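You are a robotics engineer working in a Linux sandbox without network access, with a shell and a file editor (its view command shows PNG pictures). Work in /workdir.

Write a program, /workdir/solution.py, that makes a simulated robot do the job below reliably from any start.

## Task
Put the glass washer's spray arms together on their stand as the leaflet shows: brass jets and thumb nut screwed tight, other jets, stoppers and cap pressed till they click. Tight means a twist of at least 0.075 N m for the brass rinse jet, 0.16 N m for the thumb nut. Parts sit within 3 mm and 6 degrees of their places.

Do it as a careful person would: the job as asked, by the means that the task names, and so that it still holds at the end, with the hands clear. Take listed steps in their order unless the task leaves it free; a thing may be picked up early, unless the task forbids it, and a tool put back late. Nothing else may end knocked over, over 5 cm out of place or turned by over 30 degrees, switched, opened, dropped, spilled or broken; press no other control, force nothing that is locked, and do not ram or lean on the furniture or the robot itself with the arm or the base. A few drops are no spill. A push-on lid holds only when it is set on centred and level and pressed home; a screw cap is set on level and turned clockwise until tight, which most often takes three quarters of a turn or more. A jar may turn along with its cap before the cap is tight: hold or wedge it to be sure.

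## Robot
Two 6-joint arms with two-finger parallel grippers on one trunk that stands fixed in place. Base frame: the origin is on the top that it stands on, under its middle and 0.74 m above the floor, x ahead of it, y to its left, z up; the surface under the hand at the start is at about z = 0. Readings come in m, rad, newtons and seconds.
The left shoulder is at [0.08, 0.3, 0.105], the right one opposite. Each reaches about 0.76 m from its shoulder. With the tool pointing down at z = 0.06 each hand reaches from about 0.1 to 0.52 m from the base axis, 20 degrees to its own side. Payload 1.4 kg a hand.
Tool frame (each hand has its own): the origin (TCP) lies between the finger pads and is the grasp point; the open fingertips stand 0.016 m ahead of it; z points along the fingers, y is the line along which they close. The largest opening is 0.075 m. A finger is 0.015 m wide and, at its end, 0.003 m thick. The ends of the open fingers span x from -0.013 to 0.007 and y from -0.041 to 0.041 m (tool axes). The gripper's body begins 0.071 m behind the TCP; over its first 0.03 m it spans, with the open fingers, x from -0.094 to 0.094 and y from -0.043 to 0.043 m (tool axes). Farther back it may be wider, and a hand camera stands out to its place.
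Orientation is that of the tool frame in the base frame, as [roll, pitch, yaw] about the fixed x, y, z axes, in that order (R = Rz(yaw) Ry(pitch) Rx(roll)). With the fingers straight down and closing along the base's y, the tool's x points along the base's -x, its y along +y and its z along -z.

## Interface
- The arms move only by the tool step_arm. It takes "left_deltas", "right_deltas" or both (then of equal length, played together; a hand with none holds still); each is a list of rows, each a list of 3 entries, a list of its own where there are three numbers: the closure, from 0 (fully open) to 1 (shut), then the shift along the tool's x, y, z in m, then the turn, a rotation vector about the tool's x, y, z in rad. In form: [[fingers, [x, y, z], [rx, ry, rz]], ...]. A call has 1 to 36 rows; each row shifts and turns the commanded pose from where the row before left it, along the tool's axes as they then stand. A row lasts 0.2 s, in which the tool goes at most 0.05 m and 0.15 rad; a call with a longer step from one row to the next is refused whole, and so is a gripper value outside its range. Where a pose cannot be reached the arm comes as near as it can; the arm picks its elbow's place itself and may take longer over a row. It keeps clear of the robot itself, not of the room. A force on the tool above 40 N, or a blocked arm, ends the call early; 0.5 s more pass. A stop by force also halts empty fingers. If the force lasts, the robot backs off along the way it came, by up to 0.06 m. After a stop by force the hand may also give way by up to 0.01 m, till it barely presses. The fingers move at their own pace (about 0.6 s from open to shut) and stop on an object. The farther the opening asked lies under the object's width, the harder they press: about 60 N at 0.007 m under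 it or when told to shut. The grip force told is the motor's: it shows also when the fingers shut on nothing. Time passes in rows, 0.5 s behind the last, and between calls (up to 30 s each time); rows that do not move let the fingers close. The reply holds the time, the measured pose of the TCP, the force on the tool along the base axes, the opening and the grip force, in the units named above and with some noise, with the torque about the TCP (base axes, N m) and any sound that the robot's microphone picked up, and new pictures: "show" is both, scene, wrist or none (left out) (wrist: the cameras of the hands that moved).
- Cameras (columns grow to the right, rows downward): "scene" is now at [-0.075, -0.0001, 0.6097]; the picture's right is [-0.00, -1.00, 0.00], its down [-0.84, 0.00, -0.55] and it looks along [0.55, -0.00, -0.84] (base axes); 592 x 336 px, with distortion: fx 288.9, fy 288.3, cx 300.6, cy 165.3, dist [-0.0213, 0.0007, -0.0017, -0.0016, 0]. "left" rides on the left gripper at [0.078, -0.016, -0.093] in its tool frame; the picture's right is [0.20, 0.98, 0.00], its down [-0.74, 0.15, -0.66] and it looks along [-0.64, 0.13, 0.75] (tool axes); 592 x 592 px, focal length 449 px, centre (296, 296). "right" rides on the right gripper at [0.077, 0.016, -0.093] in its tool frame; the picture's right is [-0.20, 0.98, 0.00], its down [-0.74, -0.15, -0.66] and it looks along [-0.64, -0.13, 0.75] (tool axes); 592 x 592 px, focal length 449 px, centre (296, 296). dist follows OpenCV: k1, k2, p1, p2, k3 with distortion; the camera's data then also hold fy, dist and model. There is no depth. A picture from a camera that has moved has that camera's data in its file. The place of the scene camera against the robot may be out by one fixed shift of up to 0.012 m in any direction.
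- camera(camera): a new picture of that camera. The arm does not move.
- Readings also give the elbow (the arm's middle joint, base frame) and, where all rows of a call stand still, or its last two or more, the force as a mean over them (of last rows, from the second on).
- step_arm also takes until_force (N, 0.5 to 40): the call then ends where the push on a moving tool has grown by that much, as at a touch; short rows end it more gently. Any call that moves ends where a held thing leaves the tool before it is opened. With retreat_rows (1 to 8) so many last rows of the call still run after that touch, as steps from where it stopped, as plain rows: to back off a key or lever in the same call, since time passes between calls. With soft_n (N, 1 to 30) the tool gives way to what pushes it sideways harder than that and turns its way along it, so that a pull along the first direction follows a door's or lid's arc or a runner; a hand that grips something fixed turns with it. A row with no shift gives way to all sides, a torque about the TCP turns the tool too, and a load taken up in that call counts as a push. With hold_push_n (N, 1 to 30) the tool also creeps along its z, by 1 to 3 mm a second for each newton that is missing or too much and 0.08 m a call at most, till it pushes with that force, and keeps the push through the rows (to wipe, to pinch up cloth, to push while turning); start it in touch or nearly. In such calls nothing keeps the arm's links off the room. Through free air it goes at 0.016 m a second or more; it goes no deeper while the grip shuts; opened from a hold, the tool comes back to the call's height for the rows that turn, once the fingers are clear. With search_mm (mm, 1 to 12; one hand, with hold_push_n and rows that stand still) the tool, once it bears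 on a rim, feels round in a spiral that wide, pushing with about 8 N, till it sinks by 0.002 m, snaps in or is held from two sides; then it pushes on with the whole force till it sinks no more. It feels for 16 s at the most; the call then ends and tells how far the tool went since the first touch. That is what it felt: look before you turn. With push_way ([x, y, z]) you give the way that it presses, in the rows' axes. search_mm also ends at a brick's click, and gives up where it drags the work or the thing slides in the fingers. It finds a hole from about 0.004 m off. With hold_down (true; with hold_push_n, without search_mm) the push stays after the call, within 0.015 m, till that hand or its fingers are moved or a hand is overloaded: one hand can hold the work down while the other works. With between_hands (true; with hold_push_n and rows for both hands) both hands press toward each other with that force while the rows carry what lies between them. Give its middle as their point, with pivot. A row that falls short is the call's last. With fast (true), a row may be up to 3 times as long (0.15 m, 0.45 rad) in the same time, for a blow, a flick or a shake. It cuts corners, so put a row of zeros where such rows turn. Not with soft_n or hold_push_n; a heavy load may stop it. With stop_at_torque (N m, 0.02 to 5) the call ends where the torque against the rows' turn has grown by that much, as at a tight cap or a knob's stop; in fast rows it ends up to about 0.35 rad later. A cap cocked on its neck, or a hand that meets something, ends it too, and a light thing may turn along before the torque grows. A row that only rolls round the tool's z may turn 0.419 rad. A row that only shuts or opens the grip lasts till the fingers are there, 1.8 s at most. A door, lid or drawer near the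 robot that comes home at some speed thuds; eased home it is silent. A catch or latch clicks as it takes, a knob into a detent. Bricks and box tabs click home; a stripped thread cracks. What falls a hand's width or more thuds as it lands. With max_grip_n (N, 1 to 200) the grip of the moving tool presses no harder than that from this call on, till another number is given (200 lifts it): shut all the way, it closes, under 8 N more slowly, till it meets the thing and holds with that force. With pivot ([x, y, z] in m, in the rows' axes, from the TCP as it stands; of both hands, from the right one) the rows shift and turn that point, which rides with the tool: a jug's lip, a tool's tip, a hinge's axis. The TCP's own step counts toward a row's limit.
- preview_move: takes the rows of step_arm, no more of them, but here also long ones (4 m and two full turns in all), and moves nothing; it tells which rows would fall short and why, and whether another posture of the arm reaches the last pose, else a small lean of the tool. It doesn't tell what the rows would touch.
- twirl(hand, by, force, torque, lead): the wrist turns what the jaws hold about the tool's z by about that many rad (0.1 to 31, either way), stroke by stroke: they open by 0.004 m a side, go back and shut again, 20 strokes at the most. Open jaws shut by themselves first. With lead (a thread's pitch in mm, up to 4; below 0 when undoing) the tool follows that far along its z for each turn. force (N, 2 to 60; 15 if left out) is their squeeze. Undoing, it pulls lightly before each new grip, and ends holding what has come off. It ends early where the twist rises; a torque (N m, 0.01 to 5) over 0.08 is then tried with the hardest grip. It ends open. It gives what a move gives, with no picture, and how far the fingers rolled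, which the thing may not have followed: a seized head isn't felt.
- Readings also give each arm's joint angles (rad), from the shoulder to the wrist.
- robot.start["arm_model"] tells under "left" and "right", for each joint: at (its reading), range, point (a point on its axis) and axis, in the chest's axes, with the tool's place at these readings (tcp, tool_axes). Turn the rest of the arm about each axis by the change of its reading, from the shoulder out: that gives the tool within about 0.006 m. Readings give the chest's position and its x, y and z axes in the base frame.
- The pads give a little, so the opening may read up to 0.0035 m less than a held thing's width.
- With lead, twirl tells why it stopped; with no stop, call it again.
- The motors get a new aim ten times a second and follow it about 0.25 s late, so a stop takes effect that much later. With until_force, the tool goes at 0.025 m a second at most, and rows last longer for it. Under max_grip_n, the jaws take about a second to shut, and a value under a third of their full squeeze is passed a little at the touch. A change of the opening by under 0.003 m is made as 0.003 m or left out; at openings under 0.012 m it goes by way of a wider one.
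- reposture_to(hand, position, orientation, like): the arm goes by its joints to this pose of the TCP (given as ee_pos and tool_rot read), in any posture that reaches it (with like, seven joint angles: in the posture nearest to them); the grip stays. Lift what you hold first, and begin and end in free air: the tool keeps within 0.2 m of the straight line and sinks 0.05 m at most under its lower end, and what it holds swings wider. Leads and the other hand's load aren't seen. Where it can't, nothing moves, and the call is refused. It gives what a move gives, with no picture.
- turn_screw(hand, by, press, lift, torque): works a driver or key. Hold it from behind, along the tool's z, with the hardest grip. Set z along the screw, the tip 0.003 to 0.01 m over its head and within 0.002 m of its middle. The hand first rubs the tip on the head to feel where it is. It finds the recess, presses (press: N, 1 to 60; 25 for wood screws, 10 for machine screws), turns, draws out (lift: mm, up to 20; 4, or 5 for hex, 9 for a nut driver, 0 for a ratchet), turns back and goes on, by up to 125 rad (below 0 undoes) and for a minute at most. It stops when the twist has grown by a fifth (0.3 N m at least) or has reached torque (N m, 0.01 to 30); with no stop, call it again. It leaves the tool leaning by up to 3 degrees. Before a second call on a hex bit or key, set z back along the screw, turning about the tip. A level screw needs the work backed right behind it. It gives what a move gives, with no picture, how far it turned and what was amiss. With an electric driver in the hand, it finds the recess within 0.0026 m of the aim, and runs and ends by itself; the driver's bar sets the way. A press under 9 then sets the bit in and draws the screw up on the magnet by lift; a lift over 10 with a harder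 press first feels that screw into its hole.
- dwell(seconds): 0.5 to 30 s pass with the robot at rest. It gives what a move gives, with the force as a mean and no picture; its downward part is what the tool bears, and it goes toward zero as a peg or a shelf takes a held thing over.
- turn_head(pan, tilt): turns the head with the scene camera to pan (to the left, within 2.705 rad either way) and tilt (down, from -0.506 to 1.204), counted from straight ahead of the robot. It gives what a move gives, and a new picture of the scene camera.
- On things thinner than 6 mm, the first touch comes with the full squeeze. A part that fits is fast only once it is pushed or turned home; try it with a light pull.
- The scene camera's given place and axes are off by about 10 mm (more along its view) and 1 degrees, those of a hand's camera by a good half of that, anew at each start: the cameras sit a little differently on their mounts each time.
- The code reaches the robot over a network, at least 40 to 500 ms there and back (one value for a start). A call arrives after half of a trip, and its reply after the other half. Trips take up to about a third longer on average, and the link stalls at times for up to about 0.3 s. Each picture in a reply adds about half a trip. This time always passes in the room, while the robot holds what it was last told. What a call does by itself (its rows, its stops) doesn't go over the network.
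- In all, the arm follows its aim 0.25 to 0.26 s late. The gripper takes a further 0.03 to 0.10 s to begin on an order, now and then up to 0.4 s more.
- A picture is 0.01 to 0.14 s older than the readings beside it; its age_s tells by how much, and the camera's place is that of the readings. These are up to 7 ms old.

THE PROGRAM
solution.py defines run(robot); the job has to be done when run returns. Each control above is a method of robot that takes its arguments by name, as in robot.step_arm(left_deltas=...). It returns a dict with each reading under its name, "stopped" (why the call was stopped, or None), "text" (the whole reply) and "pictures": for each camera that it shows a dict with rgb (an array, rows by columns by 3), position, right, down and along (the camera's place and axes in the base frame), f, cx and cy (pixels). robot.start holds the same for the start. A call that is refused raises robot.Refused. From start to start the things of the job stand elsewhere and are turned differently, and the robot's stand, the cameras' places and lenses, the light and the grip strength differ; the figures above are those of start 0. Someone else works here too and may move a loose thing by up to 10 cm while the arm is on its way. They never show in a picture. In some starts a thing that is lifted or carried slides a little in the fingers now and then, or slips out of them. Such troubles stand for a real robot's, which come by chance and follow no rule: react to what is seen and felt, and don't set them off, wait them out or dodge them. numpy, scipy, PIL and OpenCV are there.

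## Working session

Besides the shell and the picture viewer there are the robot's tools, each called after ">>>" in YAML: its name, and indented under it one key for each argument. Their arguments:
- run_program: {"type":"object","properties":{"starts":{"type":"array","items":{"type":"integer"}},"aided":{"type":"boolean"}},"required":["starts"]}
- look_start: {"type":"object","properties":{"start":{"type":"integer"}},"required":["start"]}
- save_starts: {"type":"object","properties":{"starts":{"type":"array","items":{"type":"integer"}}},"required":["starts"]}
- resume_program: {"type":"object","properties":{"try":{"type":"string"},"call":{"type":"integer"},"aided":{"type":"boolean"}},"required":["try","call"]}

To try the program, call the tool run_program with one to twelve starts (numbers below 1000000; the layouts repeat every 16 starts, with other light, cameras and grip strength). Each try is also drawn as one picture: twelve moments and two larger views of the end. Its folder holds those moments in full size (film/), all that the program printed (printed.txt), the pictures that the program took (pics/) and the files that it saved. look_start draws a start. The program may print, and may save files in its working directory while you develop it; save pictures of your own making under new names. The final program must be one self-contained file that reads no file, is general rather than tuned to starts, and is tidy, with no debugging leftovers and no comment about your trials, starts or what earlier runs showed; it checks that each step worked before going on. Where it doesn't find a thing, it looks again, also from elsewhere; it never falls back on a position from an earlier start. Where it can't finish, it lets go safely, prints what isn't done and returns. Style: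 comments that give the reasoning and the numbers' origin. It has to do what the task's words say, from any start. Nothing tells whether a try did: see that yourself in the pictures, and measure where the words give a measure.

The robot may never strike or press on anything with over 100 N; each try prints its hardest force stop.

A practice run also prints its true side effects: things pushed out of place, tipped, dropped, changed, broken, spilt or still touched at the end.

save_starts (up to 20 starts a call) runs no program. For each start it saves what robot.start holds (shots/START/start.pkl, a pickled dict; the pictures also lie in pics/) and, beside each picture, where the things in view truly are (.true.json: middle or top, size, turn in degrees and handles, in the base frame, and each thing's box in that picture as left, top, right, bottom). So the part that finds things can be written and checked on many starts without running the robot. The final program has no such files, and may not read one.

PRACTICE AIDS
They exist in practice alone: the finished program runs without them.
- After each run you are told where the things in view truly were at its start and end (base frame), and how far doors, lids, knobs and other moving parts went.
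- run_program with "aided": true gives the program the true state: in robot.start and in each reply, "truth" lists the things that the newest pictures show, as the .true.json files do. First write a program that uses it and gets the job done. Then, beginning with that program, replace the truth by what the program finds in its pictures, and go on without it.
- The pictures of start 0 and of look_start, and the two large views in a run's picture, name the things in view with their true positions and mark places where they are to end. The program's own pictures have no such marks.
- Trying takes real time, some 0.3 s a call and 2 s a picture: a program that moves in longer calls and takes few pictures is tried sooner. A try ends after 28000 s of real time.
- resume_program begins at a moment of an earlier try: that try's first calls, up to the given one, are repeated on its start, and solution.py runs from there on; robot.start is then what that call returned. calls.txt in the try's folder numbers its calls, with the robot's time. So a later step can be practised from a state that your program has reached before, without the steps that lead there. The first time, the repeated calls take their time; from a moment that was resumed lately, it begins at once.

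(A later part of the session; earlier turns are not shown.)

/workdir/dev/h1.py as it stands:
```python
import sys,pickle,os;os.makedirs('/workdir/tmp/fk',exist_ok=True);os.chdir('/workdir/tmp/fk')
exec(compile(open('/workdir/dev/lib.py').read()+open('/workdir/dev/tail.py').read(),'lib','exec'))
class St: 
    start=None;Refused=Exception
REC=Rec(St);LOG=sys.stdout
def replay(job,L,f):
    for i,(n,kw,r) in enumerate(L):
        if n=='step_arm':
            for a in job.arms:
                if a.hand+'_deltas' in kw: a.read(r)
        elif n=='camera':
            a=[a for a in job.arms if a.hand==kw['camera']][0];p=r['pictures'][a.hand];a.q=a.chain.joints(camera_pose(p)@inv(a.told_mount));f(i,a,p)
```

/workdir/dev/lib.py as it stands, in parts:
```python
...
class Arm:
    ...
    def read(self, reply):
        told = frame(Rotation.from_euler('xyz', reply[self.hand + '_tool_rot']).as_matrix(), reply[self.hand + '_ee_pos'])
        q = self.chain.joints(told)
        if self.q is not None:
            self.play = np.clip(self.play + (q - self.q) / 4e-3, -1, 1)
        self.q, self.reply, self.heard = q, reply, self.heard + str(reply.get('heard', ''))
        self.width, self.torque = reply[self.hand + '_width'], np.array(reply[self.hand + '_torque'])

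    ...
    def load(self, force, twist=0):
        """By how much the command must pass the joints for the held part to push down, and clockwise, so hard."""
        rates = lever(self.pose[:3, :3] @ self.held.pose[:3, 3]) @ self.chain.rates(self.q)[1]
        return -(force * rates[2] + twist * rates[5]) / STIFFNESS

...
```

```bash
cd /workdir; cut -c1-170 runs/026_start0/log.txt | grep -v -e arrived -e ' back ' | sed 's/STOPPED step_arm//; s/; the commanded.*//' | head -150
```

```text
[216 0s c2] plan brass jet(257,-522,17 t0 s0.00) right screw
[218 559s c4] look r d=[-0.7 -0.5 -0.  -0.   0.1 -0. ] JET_B:0.33/0.27
[219 563s c4] at grasp brass jet(257,-523,16 t0 s0.59) [-0.1 -0.1  0.7 -0.  -0.  -1. ]
[220 564s c4] width 0.016 59.5
[222 570s c5] look r d=[-0.6  0.9 -0.3 -0.1  0.1  0. ] rinse:0.48/0.29 STAND:0.60/0.50 ARM_B:0.73/0.57 HELD 0.68 p[ 3.9 -0.1 20.7] ax[-0.19 -0.01 -0.98]
[228 580s c6] look r d=[ 0.3 -0.2 -0.3  0.  -0.1 -0. ] rinse:0.40/0.14 STAND:0.59/0.49 ARM_B:0.71/0.56 HELD 0.69 p[ 4.  -0.1 20.7] ax[-0.19 -0.01 -0.98]
[228 580s c6] miss [0.77 0.85] 1.5
[233 588s c7] look r d=[ 0.2  0.1  0.1  0.  -0.  -0. ] rinse:0.41/0.12 STAND:0.61/0.51 ARM_B:0.68/0.57 HELD 0.68 p[ 4.  -0.1 20.7] ax[-0.19 -0.   -0.98]
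[233 588s c7] miss [-0.99  0.01] 2.7
[234 591s c7] down [-0.7 -0.9  8.1  0.3 -0.6 -0.5]
[236 609s c7] searched [-0.4  0.6  8.6  1.2 -0.7 -0.4]
[236 609s c7] SETBACK the brass jet does not go on
[238 612s c8] look r d=[ 0.4 -0.7 -0.1 -0.  -0.1  0.1] STAND:0.43/0.35 wash :0.46/0.37 rinse:0.47/0.35 ARM_B:0.60/0.54 HELD 0.69 p[ 3.9 -0.1 20.8] ax[-0.19 -0.   -0.98]
[240 616s c9] look r d=[-0.2 -0.1  0.2  0.  -0.   0.1] STAND:0.54/0.48 wash :0.40/0.23 rinse:0.55/0.42 ARM_B:0.60/0.50 HELD 0.64 p[ 4.  -0.2 20.8] ax[-0.19 -0.   -0.98]
[240 616s c9] miss [-0.29 -0.44] 2.3
[241 619s c9] down [ 0.1 -0.4  8.8  0.4 -0.7 -0.3]
[243 637s c10] searched [ 0.7 -0.4  9.   1.  -2.   0.2]
[243 637s c10] SETBACK the brass jet does not go on
[245 642s c10] look r d=[ 0.1  0.4  0.4  0.1 -0.  -0. ] rinse:0.52/0.40 HELD 0.73 p[ 4.  -0.2 20.8] ax[-0.19 -0.   -0.98]
[251 651s c11] look r d=[-0.   0.  -0.3  0.1  0.1 -0. ] rinse:0.47/0.16 STAND:0.67/0.46 HELD 0.67 p[ 4.  -0.2 20.7] ax[-0.19 -0.   -0.98]
[251 651s c11] miss [0.75 0.3 ] 3.5
[252 654s c11] down [-0.2  0.3  8.6  0.1 -0.5 -0. ]
[254 672s c11] searched [-0.5  1.1  8.9  2.1 -1.6  0.8]
[254 672s c11] SETBACK the brass jet does not go on
[256 677s c12] look r d=[ 0.4  1.2 -0.6  0.  -0.  -0. ] STAND:0.54/0.50 ARM_B:0.69/0.59 HELD 0.71 p[ 4.1 -0.2 20.7] ax[-0.19 -0.   -0.98]
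[257 680s c12] down [-1.  -2.3 -1.8 -0.6  0.1 -0.2]
[260 684s c13] look r d=[ 0.3 -0.3  0.2 -0.  -0.  -0.1] STAND:0.54/0.50 ARM_B:0.68/0.59
[260 684s c15] plan brass jet(189,17,8 t0 s0.62) right screw
[262 689s c16] look r d=[-0.4 -0.1  0.1 -0.  -0.   0. ] ARM_B:0.65/0.58 STAND:0.50/0.48 wash :0.43/0.38
[264 695s c17] at grasp brass jet(189,17,8 t0 s0.62) [ 0.2 -1.4  0.5 -0.6 -0.5 -0.4]
[265 696s c17] width 0.016 59.7
[267 701s c18] look r d=[-0.  -1.7 -0.4  0.1  0.1  0.1] rinse:0.45/0.18 STAND:0.62/0.43 HELD 0.63 p[ 2.6 -0.  20.7] ax[-0.18 -0.01 -0.98]
[273 711s c18] look r d=[ 0.2  0.3 -0.1  0.1  0.   0. ] rinse:0.51/0.00 STAND:0.67/0.49 HELD 0.64 p[ 2.5 -0.  20.9] ax[-0.18 -0.01 -0.98]
[273 711s c18] miss [-1.97 -0.5 ] 2.6
[278 718s c19] look r d=[ 0.1  0.1 -0.1  0.1  0.   0. ] rinse:0.54/0.00 STAND:0.66/0.44 HELD 0.64 p[ 2.5 -0.1 21. ] ax[-0.18 -0.01 -0.98]
[278 718s c19] miss [-0.1  -0.83] 1.8
[279 721s c19] down [-0.9 -0.7  8.3  0.2 -0.8  0.1]
[281 739s c19] searched [-1.6 -0.3  8.1 -0.  -3.1  1. ]
[281 739s c19] SETBACK the brass jet does not go on
[283 744s c20] look r d=[-1.  -1.1  0.3  0.1 -0.2 -0.1] STAND:0.51/0.39 wash :0.45/0.31 rinse:0.56/0.32 ARM_B:0.57/0.47 HELD 0.72 p[ 2.4 -0.1 21.1] ax[-0.18 -0.01 -0.98]
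[287 751s c21] look r d=[-0.1 -0.  -0.1  0.  -0.   0. ] STAND:0.54/0.46 wash :0.43/0.27 rinse:0.54/0.32 ARM_B:0.63/0.51 HELD 0.66 p[ 2.3 -0.1 21.2] ax[-0.18 -0.01 -0.98]
[287 751s c21] miss [-0.03 -0.27] 4.3
[288 754s c21] down [-0.3 -0.1  8.4  0.1 -0.5  0. ]
[290 772s c21] searched [-0.8 -0.6  8.8  1.5 -3.2  0.8]
[290 772s c21] SETBACK the brass jet does not go on
[292 777s c22] look r d=[ 0.3  0.1  0.1  0.2  0.1 -0. ] rinse:0.43/0.31 STAND:0.67/0.51 HELD 0.71 p[ 2.3 -0.1 21.3] ax[-0.18 -0.01 -0.98]
[295 782s c22] look r d=[ 0.1  0.2 -0.1  0.  -0.   0. ] rinse:0.44/0.09 STAND:0.70/0.46 HELD 0.67 p[ 2.3 -0.1 21.3] ax[-0.18 -0.01 -0.98]
[295 782s c22] miss [-0.41  0.49] 2.7
[296 784s c22] down [-0.8  0.4  8.   0.2 -0.4 -0. ]
[298 802s c23] searched [-1.4  1.6  8.   1.  -1.7 -0.5]
[298 802s c23] SETBACK the brass jet does not go on
[300 807s c23] look r d=[ 0.3  0.1  0.1 -0.1 -0.1 -0. ] STAND:0.56/0.51 ARM_B:0.68/0.57 wash :0.42/0.21 HELD 0.67 p[ 2.3 -0.1 21.4] ax[-0.19 -0.01 -0.98]
[301 810s c24] down [-1.1 -3.3 -1.2 -1.1  0.4 -0. ]
[304 814s c25] look r d=[-0.1 -0.2 -0.2 -0.   0.  -0. ] STAND:0.53/0.49 ARM_B:0.67/0.50 wash :0.44/0.24
[304 814s c26] plan brass jet(189,16,8 t0 s0.58) right screw
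[306 820s c27] look r d=[-0.   1.   0.3  0.1  0.1  0. ] STAND:0.69/0.60
[307 823s c28] at grasp brass jet(189,15,9 t0 s0.58) [ 0.7  1.   0.9  0.2 -0.4  0.1]
[308 824s c28] width 0.016 60.3
[310 831s c29] look r d=[ 0.6  0.4 -0.1  0.2 -0.   0.1] STAND:0.49/0.42 rinse:0.43/0.33 wash :0.45/0.33 ARM_B:0.55/0.50 HELD 0.62 p[ 1.6 -0.1 20.4] ax[ 0.16 -0.01 -0.99]
[314 838s c30] look r d=[ 0.2 -0.4  0.   0.   0.  -0.1] STAND:0.48/0.41 rinse:0.47/0.38 wash :0.45/0.37 ARM_B:0.56/0.51 HELD 0.64 p[ 1.7 -0.1 20.3] ax[ 0.16 -0.01 -0.99]
[314 838s c30] miss [ 0.38 -0.05] 2.5
[315 841s c30] down [ 0.8 -0.9  8.8  0.  -0.8  0.1]
[317 859s c30] searched [ 0.3 -0.6  8.7 -2.  -4.6  0.1]
[317 859s c30] SETBACK the brass jet does not go on
[320 869s c31] look r d=[-0.6 -0.6  0.3  0.1 -0.1  0.1] STAND:0.49/0.42 wash :0.40/0.30 rinse:0.50/0.30 JET_B:0.51/0.38 HELD 0.60 p[ 1.9 -0.1 20.3] ax[ 0.15 -0.01 -0.99]
[323 874s c32] look r d=[ 0.1  0.2  0.3  0.  -0.  -0. ] STAND:0.59/0.37 wash :0.31/0.30 rinse:0.42/0.13 JET_B:0.49/0.35 HELD 0.61 p[ 1.8 -0.1 20.2] ax[ 0.16 -0.01 -0.99]
[323 874s c33] miss [ 2.62 -0.29] 4.4
[325 877s c33] look r d=[-0.  -0.1  0.2 -0.  -0.   0. ] STAND:0.57/0.39 wash :0.32/0.32 rinse:0.50/0.30 JET_B:0.51/0.38 HELD 0.62 p[ 1.8 -0.1 20.1] ax[ 0.16 -0.01 -0.99]
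[325 877s c33] miss [-0.1  -0.82] 4.5
[326 881s c33] down [-0.  -1.9  5.2 -0.2 -0.2 -0.1]
[329 884s c34] look r d=[-0.  -0.1  0.1  0.  -0.  -0. ] STAND:0.56/0.42 wash :0.34/0.30 rinse:0.52/0.35 JET_B:0.52/0.31
[329 884s c34] placed z 115.7 0.30
[329 884s c35] strokes right 2.0943951023931953 [-0.03  0.26 -0.97]
[331 894s c36] look r d=[-1.1 -0.9 -0.7 -0.1 -0.1 -0.2] wash :0.47/0.42 STAND:0.49/0.33 rinse:0.50/0.28 ARM_B:0.70/0.66
[335 906s c36] turned 0 [   1.    -3.1    0.7   -0.9   -0.2 -122. ] T [ 0.02 -0.08  0.  ] 0.0163 0.0163 17.1 e [-2. 29. -6. 16. -1. -2.]
[341 920s c36] turned 1 [   1.4   -2.7    0.6   -0.8   -0.7 -121.9] T [ 0.03 -0.08 -0.03] 0.0163 0.0163 17.3 e [ 7. 29. -7. 17. -7. -1.]
[348 938s c36] turned 2 [   0.7   -2.3    1.3   -0.8   -0.4 -121.9] T [ 0.01 -0.11 -0.04] 0.0163 0.0163 16.3 e [  7.  16. -17.   9.  -4.  -0.]
[353 954s c36] turned 3 [   0.9   -3.1    1.2   -0.5   -0.4 -122.2] T [ 0.02 -0.07  0.  ] 0.0163 0.0163 17.3 e [ -2.  21. -25.  15.  -4.  -1.]
[358 968s c36] turned 4 [   0.6   -3.2    1.1   -0.8   -0.4 -122.1] T [-0.01 -0.12 -0.04] 0.0163 0.0163 17.5 e [ -3.  17. -18.   7.  -5.   1.]
[363 982s c36] turned 5 [   1.6   -2.8    1.2   -0.8   -0.3 -122.3] T [-0.01 -0.01 -0.01] 0.0163 0.0163 17.6 e [-2. 12. -9.  2. -4.  1.]
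[368 998s c36] turned 6 [   1.2   -2.8    1.3   -0.5   -0.7 -122. ] T [ 0.02 -0.04 -0.01] 0.0163 0.0163 17.3 e [  4.  18. -18.   8.  -8.   7.]
[373 1013s c36] turned 7 [   1.3   -3.2    1.2   -0.4   -0.4 -122.4] T [0.02 0.   0.02] 0.0163 0.0163 18.0 e [ -2.  19. -19.   7.  -6.   3.]
[377 1028s c37]  stopped in row 19 (right hand): the torque grew by the amount asked
[377 1028s c37] turned 8 [   0.9   -2.9    1.9   -0.6   -0.3 -113.2] T [-0.05  0.03 -0.14] 0.0163 0.0163 17.8 e [0. 0. 0. 0. 0. 0.]
[378 1029s c37] static 0.1 T [0.   0.07 0.06] 0.0163 [ 0.07  0.15  0.16  0.02 -0.12  0.12]
[379 1031s c37] static 0.15 T [-0.03  0.09  0.13] 0.0163 [ 0.06  0.03  0.04 -0.06  0.   -0.15]
[380 1032s c37] static 0.2 T [0.03 0.08 0.11] 0.0163 [ 0.04  0.06  0.01 -0.01 -0.01 -0.24]
[384 1041s c37]  stopped in row 4 (right hand): the torque grew by the amount asked
[384 1041s c37] turned 9 [  0.   -0.6   2.6  -0.1  -0.1 -11.5] T [-0.02  0.01  0.04] 0.0167 0.0171 19.0 e [0. 0. 0. 0. 0. 0.]
[385 1043s c37] static 0.1 T [0.03 0.05 0.26] 0.0167 [-0.14 -0.01  0.09  0.09 -0.04  0.35]
[386 1044s c37] static 0.15 T [0.03 0.03 0.24] 0.0167 [0. 0. 0. 0. 0. 0.]
[387 1046s c37] static 0.2 T [0.   0.1  0.25] 0.0171 [ 0.04 -0.09  0.01 -0.08 -0.01 -0.19]
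[390 1050s c37] look r d=[-0.1  0.1  0.3 -0.  -0.1 -0. ] wash :0.46/0.39 STAND:0.54/0.41 rinse:0.49/0.25 ARM_B:0.70/0.59
[390 1050s c37] home brass jet(428,-103,117 t0 s0.00) [ -0.1  -0.   -2.7  -0.3   0.4 -80.8]
[390 1050s c38] plan ring(273,381,12 t1 s0.00) left slip
[393 1062s c40] look l d=[-0.1 -0.6 -0.5  0.   0.  -0. ] ARM_B:0.73/0.34
[394 1067s c41] at grasp ring(273,382,12 t0 s0.66) [ 1.6  0.1  0.7 -0.2 -0.1  0.3]
[395 1068s c41] width 0.0296 60.5
[397 1074s c42] look l d=[-0.1 -0.2 -0.2 -0.   0.   0.1] rinse:0.54/0.47 STAND:0.53/0.40 wash :0.48/0.44 JET_B:0.52/0.37 HELD 0.71 p[ 8.3  0.1 19.5] ax[-0.52  0.01 -0.86]
[402 1083s c43] look l d=[ 0.5  0.7  0.3  0.  -0.   0.1] rinse:0.39/0.32 wash :0.53/0.46 STAND:0.58/0.45 JET_B:0.56/0.41 HELD 0.61 p[ 8.4  0.2 19.3] ax[-0.52  0.   -0.85]
[402 1083s c43] miss [-0.36  0.97] 3.1
[403 1087s c43] down [ 0.5 -0.6  7.3 -0.6 -0.3 -0.2]
[404 1089s c43] down [ 0.4 -0.8  1.1  0.   0.2 -0.1]
[407 1093s c44] look l d=[-0.6 -0.5 -0.1 -0.  -0.  -0.1] rinse:0.58/0.45 STAND:0.51/0.44 wash :0.47/0.42 JET_B:0.53/0.40
[407 1093s c44] placed z 112.7 0.56
[407 1093s c44] higher -0.4 0.57
[411 1113s c52] look r d=[ 0.7 -0.2 -0.6  0.1  0.   0. ] JET_B:0.51/0.36 STAND:0.65/0.38 +thumb nut(155,-371,11 t24 s0.59) -stopper(158,-375,10 t0 s0.00)
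[411 1113s c54] plan thumb nut(155,-371,11 t24 s0.59) right screw
[413 1123s c56] look r d=[-0.4  0.  -1.1 -0.   0.1  0.1] JET_B:0.62/0.56
[418 1135s c56] at grasp thumb nut(155,-372,12 t24 s0.54) [ 4.8 -3.4  1.6 -0.3 -0.9 -1.4]
[419 1137s c56] width 0.0331 60.4
[422 1147s c57] look r d=[-0.6  2.6  0.4  0.2 -0.2  0.2] STAND:0.59/0.53 wash :0.71/0.50 rinse:0.55/0.34 HELD 0.61 p[ 1.5 -0.  21.9] ax[ 0.6 -0.  -0.8]
[428 1158s c58] look r d=[ 0.1 -0.   0.2 -0.  -0.   0. ] STAND:0.62/0.50 wash :0.67/0.49 rinse:0.51/0.03 HELD 0.56 p[ 1.5 -0.  21.8] ax[ 0.59  0.   -0.81]
[428 1158s c58] miss [-1.53 -6.9 ] 1.0
[433 1166s c59] look r d=[-0.  -0.2  0.1 -0.  -0.  -0. ] STAND:0.65/0.54 wash :0.66/0.48 rinse:0.57/0.03 HELD 0.57 p[ 1.6 -0.1 21.7] ax[ 0.59  0.   -0.81]
[433 1166s c59] miss [-1.77 -6.63] -0.1
[438 1175s c60] look r d=[-0.   0.1 -0.  -0.  -0.  -0. ] STAND:0.62/0.50 wash :0.66/0.39 rinse:0.60/0.52 HELD 0.60 p[ 1.8 -0.1 21.6] ax[ 0.59  0.   -0.81]
[438 1175s c60] miss [1.4  2.55] 4.8
[439 1178s c60] down [ 5.   1.8 18.3  0.3 -3.8  0.7]
[440 1181s c60] started 30 [-1.4  0.1  9.  -0.1  0.8 -0.6]
[443 1184s c60] look r d=[-0.2 -0.2 -0.1  0.1  0.2  0. ] STAND:0.62/0.55 rinse:0.60/0.36 wash :0.61/0.46
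[443 1184s c60] placed z 132.4 0.53
[443 1184s c61] strokes right 3.141592653589793 [-0.03  0.08 -1.  ]
[445 1190s c62] look r d=[-0.4 -0.2 -0.2  0.1 -0.1  0.1] STAND:0.58/0.48 rinse:0.41/0.15 wash :0.70/0.54 ARM_B:0.70/0.64
[453 1213s c62] turned 0 [ -2.5   3.    2.2   2.   -1.  179.1] T [-0.13  0.12  0.04] 0.0334 0.0334 29.0 e [ 6. -7. 11. 11.  1. 23.]
[459 1234s c62] turned 1 [ -1.8   2.4   3.    1.5  -0.5 179.2] T [-0.07  0.28  0.01] 0.0334 0.0334 28.8 e [  6. -20.   7.   5.  21.  24.]
[465 1252s c63] turned 2 [ -2.9   3.3   3.    1.6  -0.8 179.2] T [-0.1   0.02  0.03] 0.0334 0.0334 29.1 e [  5. -17.   3.   6.   5.  24.]
[471 1273s c63] turned 3 [ -1.7   2.4   3.1   1.4   0.1 179. ] T [-0.1   0.24 -0.03] 0.0331 0.0331 28.0 e [  3. -23.  11.  -1.  14.  20.]
[477 1294s c63] turned 4 [ -1.2   2.4   2.8   1.2  -0.  179.1] T [-0.14  0.26 -0.03] 0.0331 0.0331 28.0 e [  5. -24.  10.   2.  14.  25.]
[483 1313s c63] turned 5 [ -1.8   2.4   2.7   1.5  -0.  179. ] T [-0.04  0.13  0.03] 0.0331 0.0331 28.4 e [  5. -24.  10.  -1.  14.  25.]
[488 1329s c63] turned 6 [ -1.8   3.    2.5   1.3  -0.2 178.8] T [-0.14  0.15  0.01] 0.0331 0.0331 28.9 e [  4. -24.   9.   2.  -4.  24.]
[493 1345s c63] turned 7 [ -1.4   2.6   2.7   0.9   0.1 178.8] T [-0.1   0.29  0.02] 0.0331 0.0331 28.5 e [  2. -23.  10.   2.  10.  24.]
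[498 1363s c63] turned 8 [ -1.7   2.8   2.7   1.3   0.  178.8] T [ 0.06 -0.06  0.04] 0.0331 0.0331 28.5 e [  4. -27.  13.  -2.  -6.  26.]
[503 1378s c63] turned 9 [ -2.3   3.4   2.8   1.1  -0.6 178.6] T [-0.13  0.22  0.02] 0.0331 0.0331 28.7 e [  3. -21.   7.   4.  -2.  25.]
[508 1397s c63] turned 10 [ -1.5   2.8   2.9   1.5  -0.  178.6] T [ 0.07 -0.09  0.05] 0.0331 0.0331 28.7 e [  3. -28.  16.  -5.  -4.  27.]
[513 1413s c63] turned 11 [ -1.    1.    3.1   0.8   0.4 179.1] T [-0.08  0.2   0.21] 0.0331 0.0323 29.8 e [  5. -24.  12.  -2. -13.  39.]
[517 1422s c63]  stopped in row 4 (right hand): the torque grew by the amount asked
[517 1422s c63] turned 12 [ 0.  -0.3  2.9 -0.4 -0.4 -9.8] T [ 0.02 -0.21 -0.36] 0.0327 0.0327 29.6 e [0. 0. 0. 0. 0. 0.]
[518 1424s c63] static 0.1 T [-0.03 -0.03  0.03] 0.0327 [-0.1  -0.1  -0.02  0.01  0.01  0.24]
[519 1425s c63] static 0.15 T [-0.08  0.01  0.04] 0.0327 [0. 0. 0. 0. 0. 0.]
[520 1427s c63] static 0.2 T [-0.02 -0.01  0.11] 0.0327 [-0.1  -0.01  0.01 -0.06 -0.01 -0.02]
[524 1434s c63]  stopped in row 5 (right hand): the torque grew by the amount asked
[524 1434s c63] turned 13 [ -0.2   0.9   2.7  -0.1  -0.6 -13.3] T [-0.03  0.05 -0.23] 0.0331 0.0323 28.7 e [0. 0. 0. 0. 0. 0.]
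[525 1436s c63] static 0.1 T [-0.06  0.02  0.26] 0.0323 [-0.13 -0.05  0.12 -0.03  0.04 -0.44]
[526 1437s c63] static 0.15 T [-0.03 -0.11  0.34] 0.0323 [ 0.06 -0.05  0.   -0.   -0.   -0.1 ]
[527 1438s c63] static 0.2 T [0.   0.08 0.34] 0.0323 [ 0.01 -0.03 -0.01 -0.01 -0.07 -0.41]
[530 1442s c64] look r d=[ 0.1 -0.7 -0.2 -0.1  0.   0. ] STAND:0.59/0.48 rinse:0.44/0.14 wash :0.71/0.54 ARM_B:0.65/0.42
[530 1442s c64] home thumb nut(315,-105,132 t0 s0.00) [ -0.3  -0.1  -0.1  -0.1   0.1 -85.8]
[530 1442s c65] plan red cap(376,-273,15 t0 s0.00) right press
[532 1448s c68] look r d=[ 0.6  1.3  0.4 -0.1 -0.   0. ] JET_B:0.45/0.34 STAND:0.46/0.40 wash :0.46/0.28
```

```bash
cd /workdir; cut -c1-170 runs/026_start0/log.txt | tail -14; cat > /tmp/t4.py <<'EOF'
exec(open('/workdir/dev/h1.py').read())
M=pickle.load(open('/workdir/runs/026_start0/moves.pkl','rb'))
for n,h,q,a,b in M:
    if 412<=n<=438: print(n,'q0',q[0].round(2),'want',((q[-1]-q[0])*1000).round(0),'miss',((q[-1]-a)*1000).round(0),'bias',(b*1000).round(0))
job=load('/workdir/runs/026_start0/ck_407_r3.pkl');print(job.arms[0].chain.range.T,job.arms[0].error[42:48]*1000)
EOF
python3 /tmp/t4.py
```

```text
[533 1454s c69] arrived [ 6.7  2.2 -0.8  0.1 -0.2 -0.3]
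[534 1454s c70] look r d=[-0.2 -0.1 -0.2 -0.  -0.   0. ] JET_B:0.37/0.21 STAND:0.45/0.42
[539 1466s c71] at grasp red cap(375,-274,15 t0 s0.70) [ 5.   0.5  0.3 -0.3  0.  -0.3]
[540 1467s c71] width 0.0167 60.2
[541 1472s c71] arrived [-1.5  0.7 -0.7  1.1 -0.5 -1.3] cost 0.25 rise 0
[542 1472s c72] look r d=[-0.2 -0.1  0.5  0.1  0.  -0.2] wash :0.59/0.46 STAND:0.55/0.40 rinse:0.45/0.23 ARM_B:0.76/0.53 HELD 0.70 p[ 2.  -0.1 21.1] ax[-0.19 -0.01 -0.98]
[547 1481s c73] look r d=[ 0.  -0.1  0.1  0.   0.  -0. ] wash :0.58/0.45 rinse:0.39/0.19 STAND:0.52/0.40 ARM_B:0.69/0.44 HELD 0.64 p[ 2.1 -0.1 21. ] ax[-0.19 -0.01 -0.98]
[547 1481s c74] miss [-0.1   0.01] 3.4
[548 1484s c74] down [-0.6  0.2  1.   0.5 -0.2  0. ]
[549 1486s c74]   >> heard snap
[549 1486s c74] pressed 22 -0.7 snap
[552 1490s c74] look r d=[-0.  -0.1 -0.  -0.   0.  -0. ] wash :0.59/0.47 STAND:0.55/0.41 rinse:0.43/0.18 ARM_B:0.69/0.46
[552 1490s c74] placed z 138.3 0.76
[552 1490s c74] end
412 q0 [-0.57 -0.25  1.99  1.34  1.58 -1.48] want [-316.  283.  213.  -77. -212. 1266.] miss [-13. -18.  22.   3.   1. -21.] bias [ 0. -7.  5. -6.  1. 19.]
414 q0 [-0.87  0.05  2.18  1.26  1.37 -0.19] want [ -18.   56.  110. -164.    1.  -29.] miss [-14.  -2.  16.   2.  -0. -11.] bias [-2. -9.  7. -5.  1. 17.]
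415 q0 [-0.87  0.1   2.27  1.09  1.37 -0.21] want [-14.   0.  17.   0.   0.   0.] miss [-10.  -1.  17.  -0.   3.   0.] bias [-4. -9.  9. -5.  1. 15.]
416 q0 [-0.88  0.11  2.27  1.09  1.37 -0.21] want [-14.   0.  17.   0.   0.   0.] miss [-9.  0. 16.  0.  2. -1.] bias [-6. -9. 11. -5.  1. 15.]
417 q0 [-0.88  0.11  2.27  1.09  1.37 -0.21] want [-14.   0.  17.   0.   0.   0.] miss [-11.  -0.  17.  -0.   2.  -0.] bias [-8. -9. 13. -5.  1. 15.]
418 q0 [-0.89  0.11  2.27  1.09  1.36 -0.21] want [-14.   0.  17.   0.   0.   0.] miss [-3.  1. 16.  1.  7.  1.] bias [-10.  -9.  15.  -5.   1.  15.]
421 q0 [-0.89  0.11  2.27  1.09  1.36 -0.21] want [ 2050.   -68.  -455.   118.   887. -1345.] miss [ 12.  20. -54.  50.  11.  -0.] bias [-10.  -9.  17.  -5.   1.  15.]
423 q0 [ 1.14  0.02  1.87  1.16  2.23 -1.55] want [ -3.   8. -22.  25. -22. -10.] miss [  6.   8. -34.  22. -10.   6.] bias [-8. -7. 15. -3.  3. 15.]
424 q0 [ 1.13  0.02  1.88  1.17  2.22 -1.57] want [ 10.  -8. -11.   0.   0.   0.] miss [  8.  21. -18.  -1.   3.   0.] bias [-7. -6. 13. -1.  1. 17.]
425 q0 [ 1.13 -0.01  1.89  1.17  2.22 -1.57] want [  7.  21. -20.   0.   0.   0.] miss [  6.  16. -22.   0.  -1.   1.] bias [-5. -4. 11. -1.  1. 17.]
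426 q0 [ 1.13 -0.01  1.89  1.17  2.22 -1.57] want [  6.  16. -21.   0.   0.   0.] miss [  6.  15. -21.  -1.  -1.   1.] bias [-4. -2.  9. -1.  1. 17.]
427 q0 [ 1.13 -0.01  1.89  1.17  2.22 -1.57] want [  7.  16. -22.   0.   0.   0.] miss [  4.  13. -22.  -0.   0.  -2.] bias [-3.  0.  7. -1.  1. 17.]
429 q0 [ 1.14 -0.    1.89  1.17  2.22 -1.57] want [  5.  16. -23.   0.   0.   0.] miss [  5.  13. -23.   1.   0.   1.] bias [-2.  2.  5. -1.  1. 17.]
430 q0 [ 1.14 -0.    1.89  1.17  2.22 -1.57] want [  5.  12. -22.   0.   0.   0.] miss [  3.  11. -22.  -1.  -0.  -1.] bias [-1.  4.  3. -1.  1. 17.]
431 q0 [ 1.14 -0.    1.89  1.17  2.22 -1.57] want [  3.  12. -22.   0.   0.   0.] miss [  3.  11. -22.  -0.  -0.  -0.] bias [-0.  6.  1. -1.  1. 17.]
432 q0 [ 1.14 -0.    1.89  1.17  2.22 -1.57] want [  3.  11. -22.   0.   0.   0.] miss [  4.  10. -23.   2.   0.   3.] bias [ 0.  8. -1. -1.  1. 17.]
434 q0 [ 1.14 -0.    1.89  1.17  2.22 -1.57] want [  4.  12. -23.   0.   0.   0.] miss [  2.   5. -21.   1.  -1.  -0.] bias [ 1. 10. -3. -1.  1. 17.]
435 q0 [ 1.14  0.01  1.89  1.17  2.22 -1.57] want [  2.   4. -19.   0.   0.   0.] miss [  1.   3. -19.  -1.  -0.  -1.] bias [ 1. 11. -5. -1.  1. 17.]
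436 q0 [ 1.14  0.01  1.89  1.17  2.22 -1.57] want [  0.   4. -19.   0.   0.   0.] miss [  0.   1. -16.  -1.   0.   2.] bias [ 2. 12. -7. -1.  1. 17.]
437 q0 [ 1.14  0.01  1.89  1.17  2.22 -1.57] want [  0. -16.   0. -24.  -4.   0.] miss [-1.  5.  0. 16.  0. -3.] bias [ 2. 12. -9. -1.  1. 17.]
[[-2.58 -1.54  0.03 -1.54  0.03 -2.06]
 [ 3.02  2.06  3.05  1.54  3.11  2.06]] [ 1.65  0.21 -0.02  0.14 -0.56 -0.17]
```

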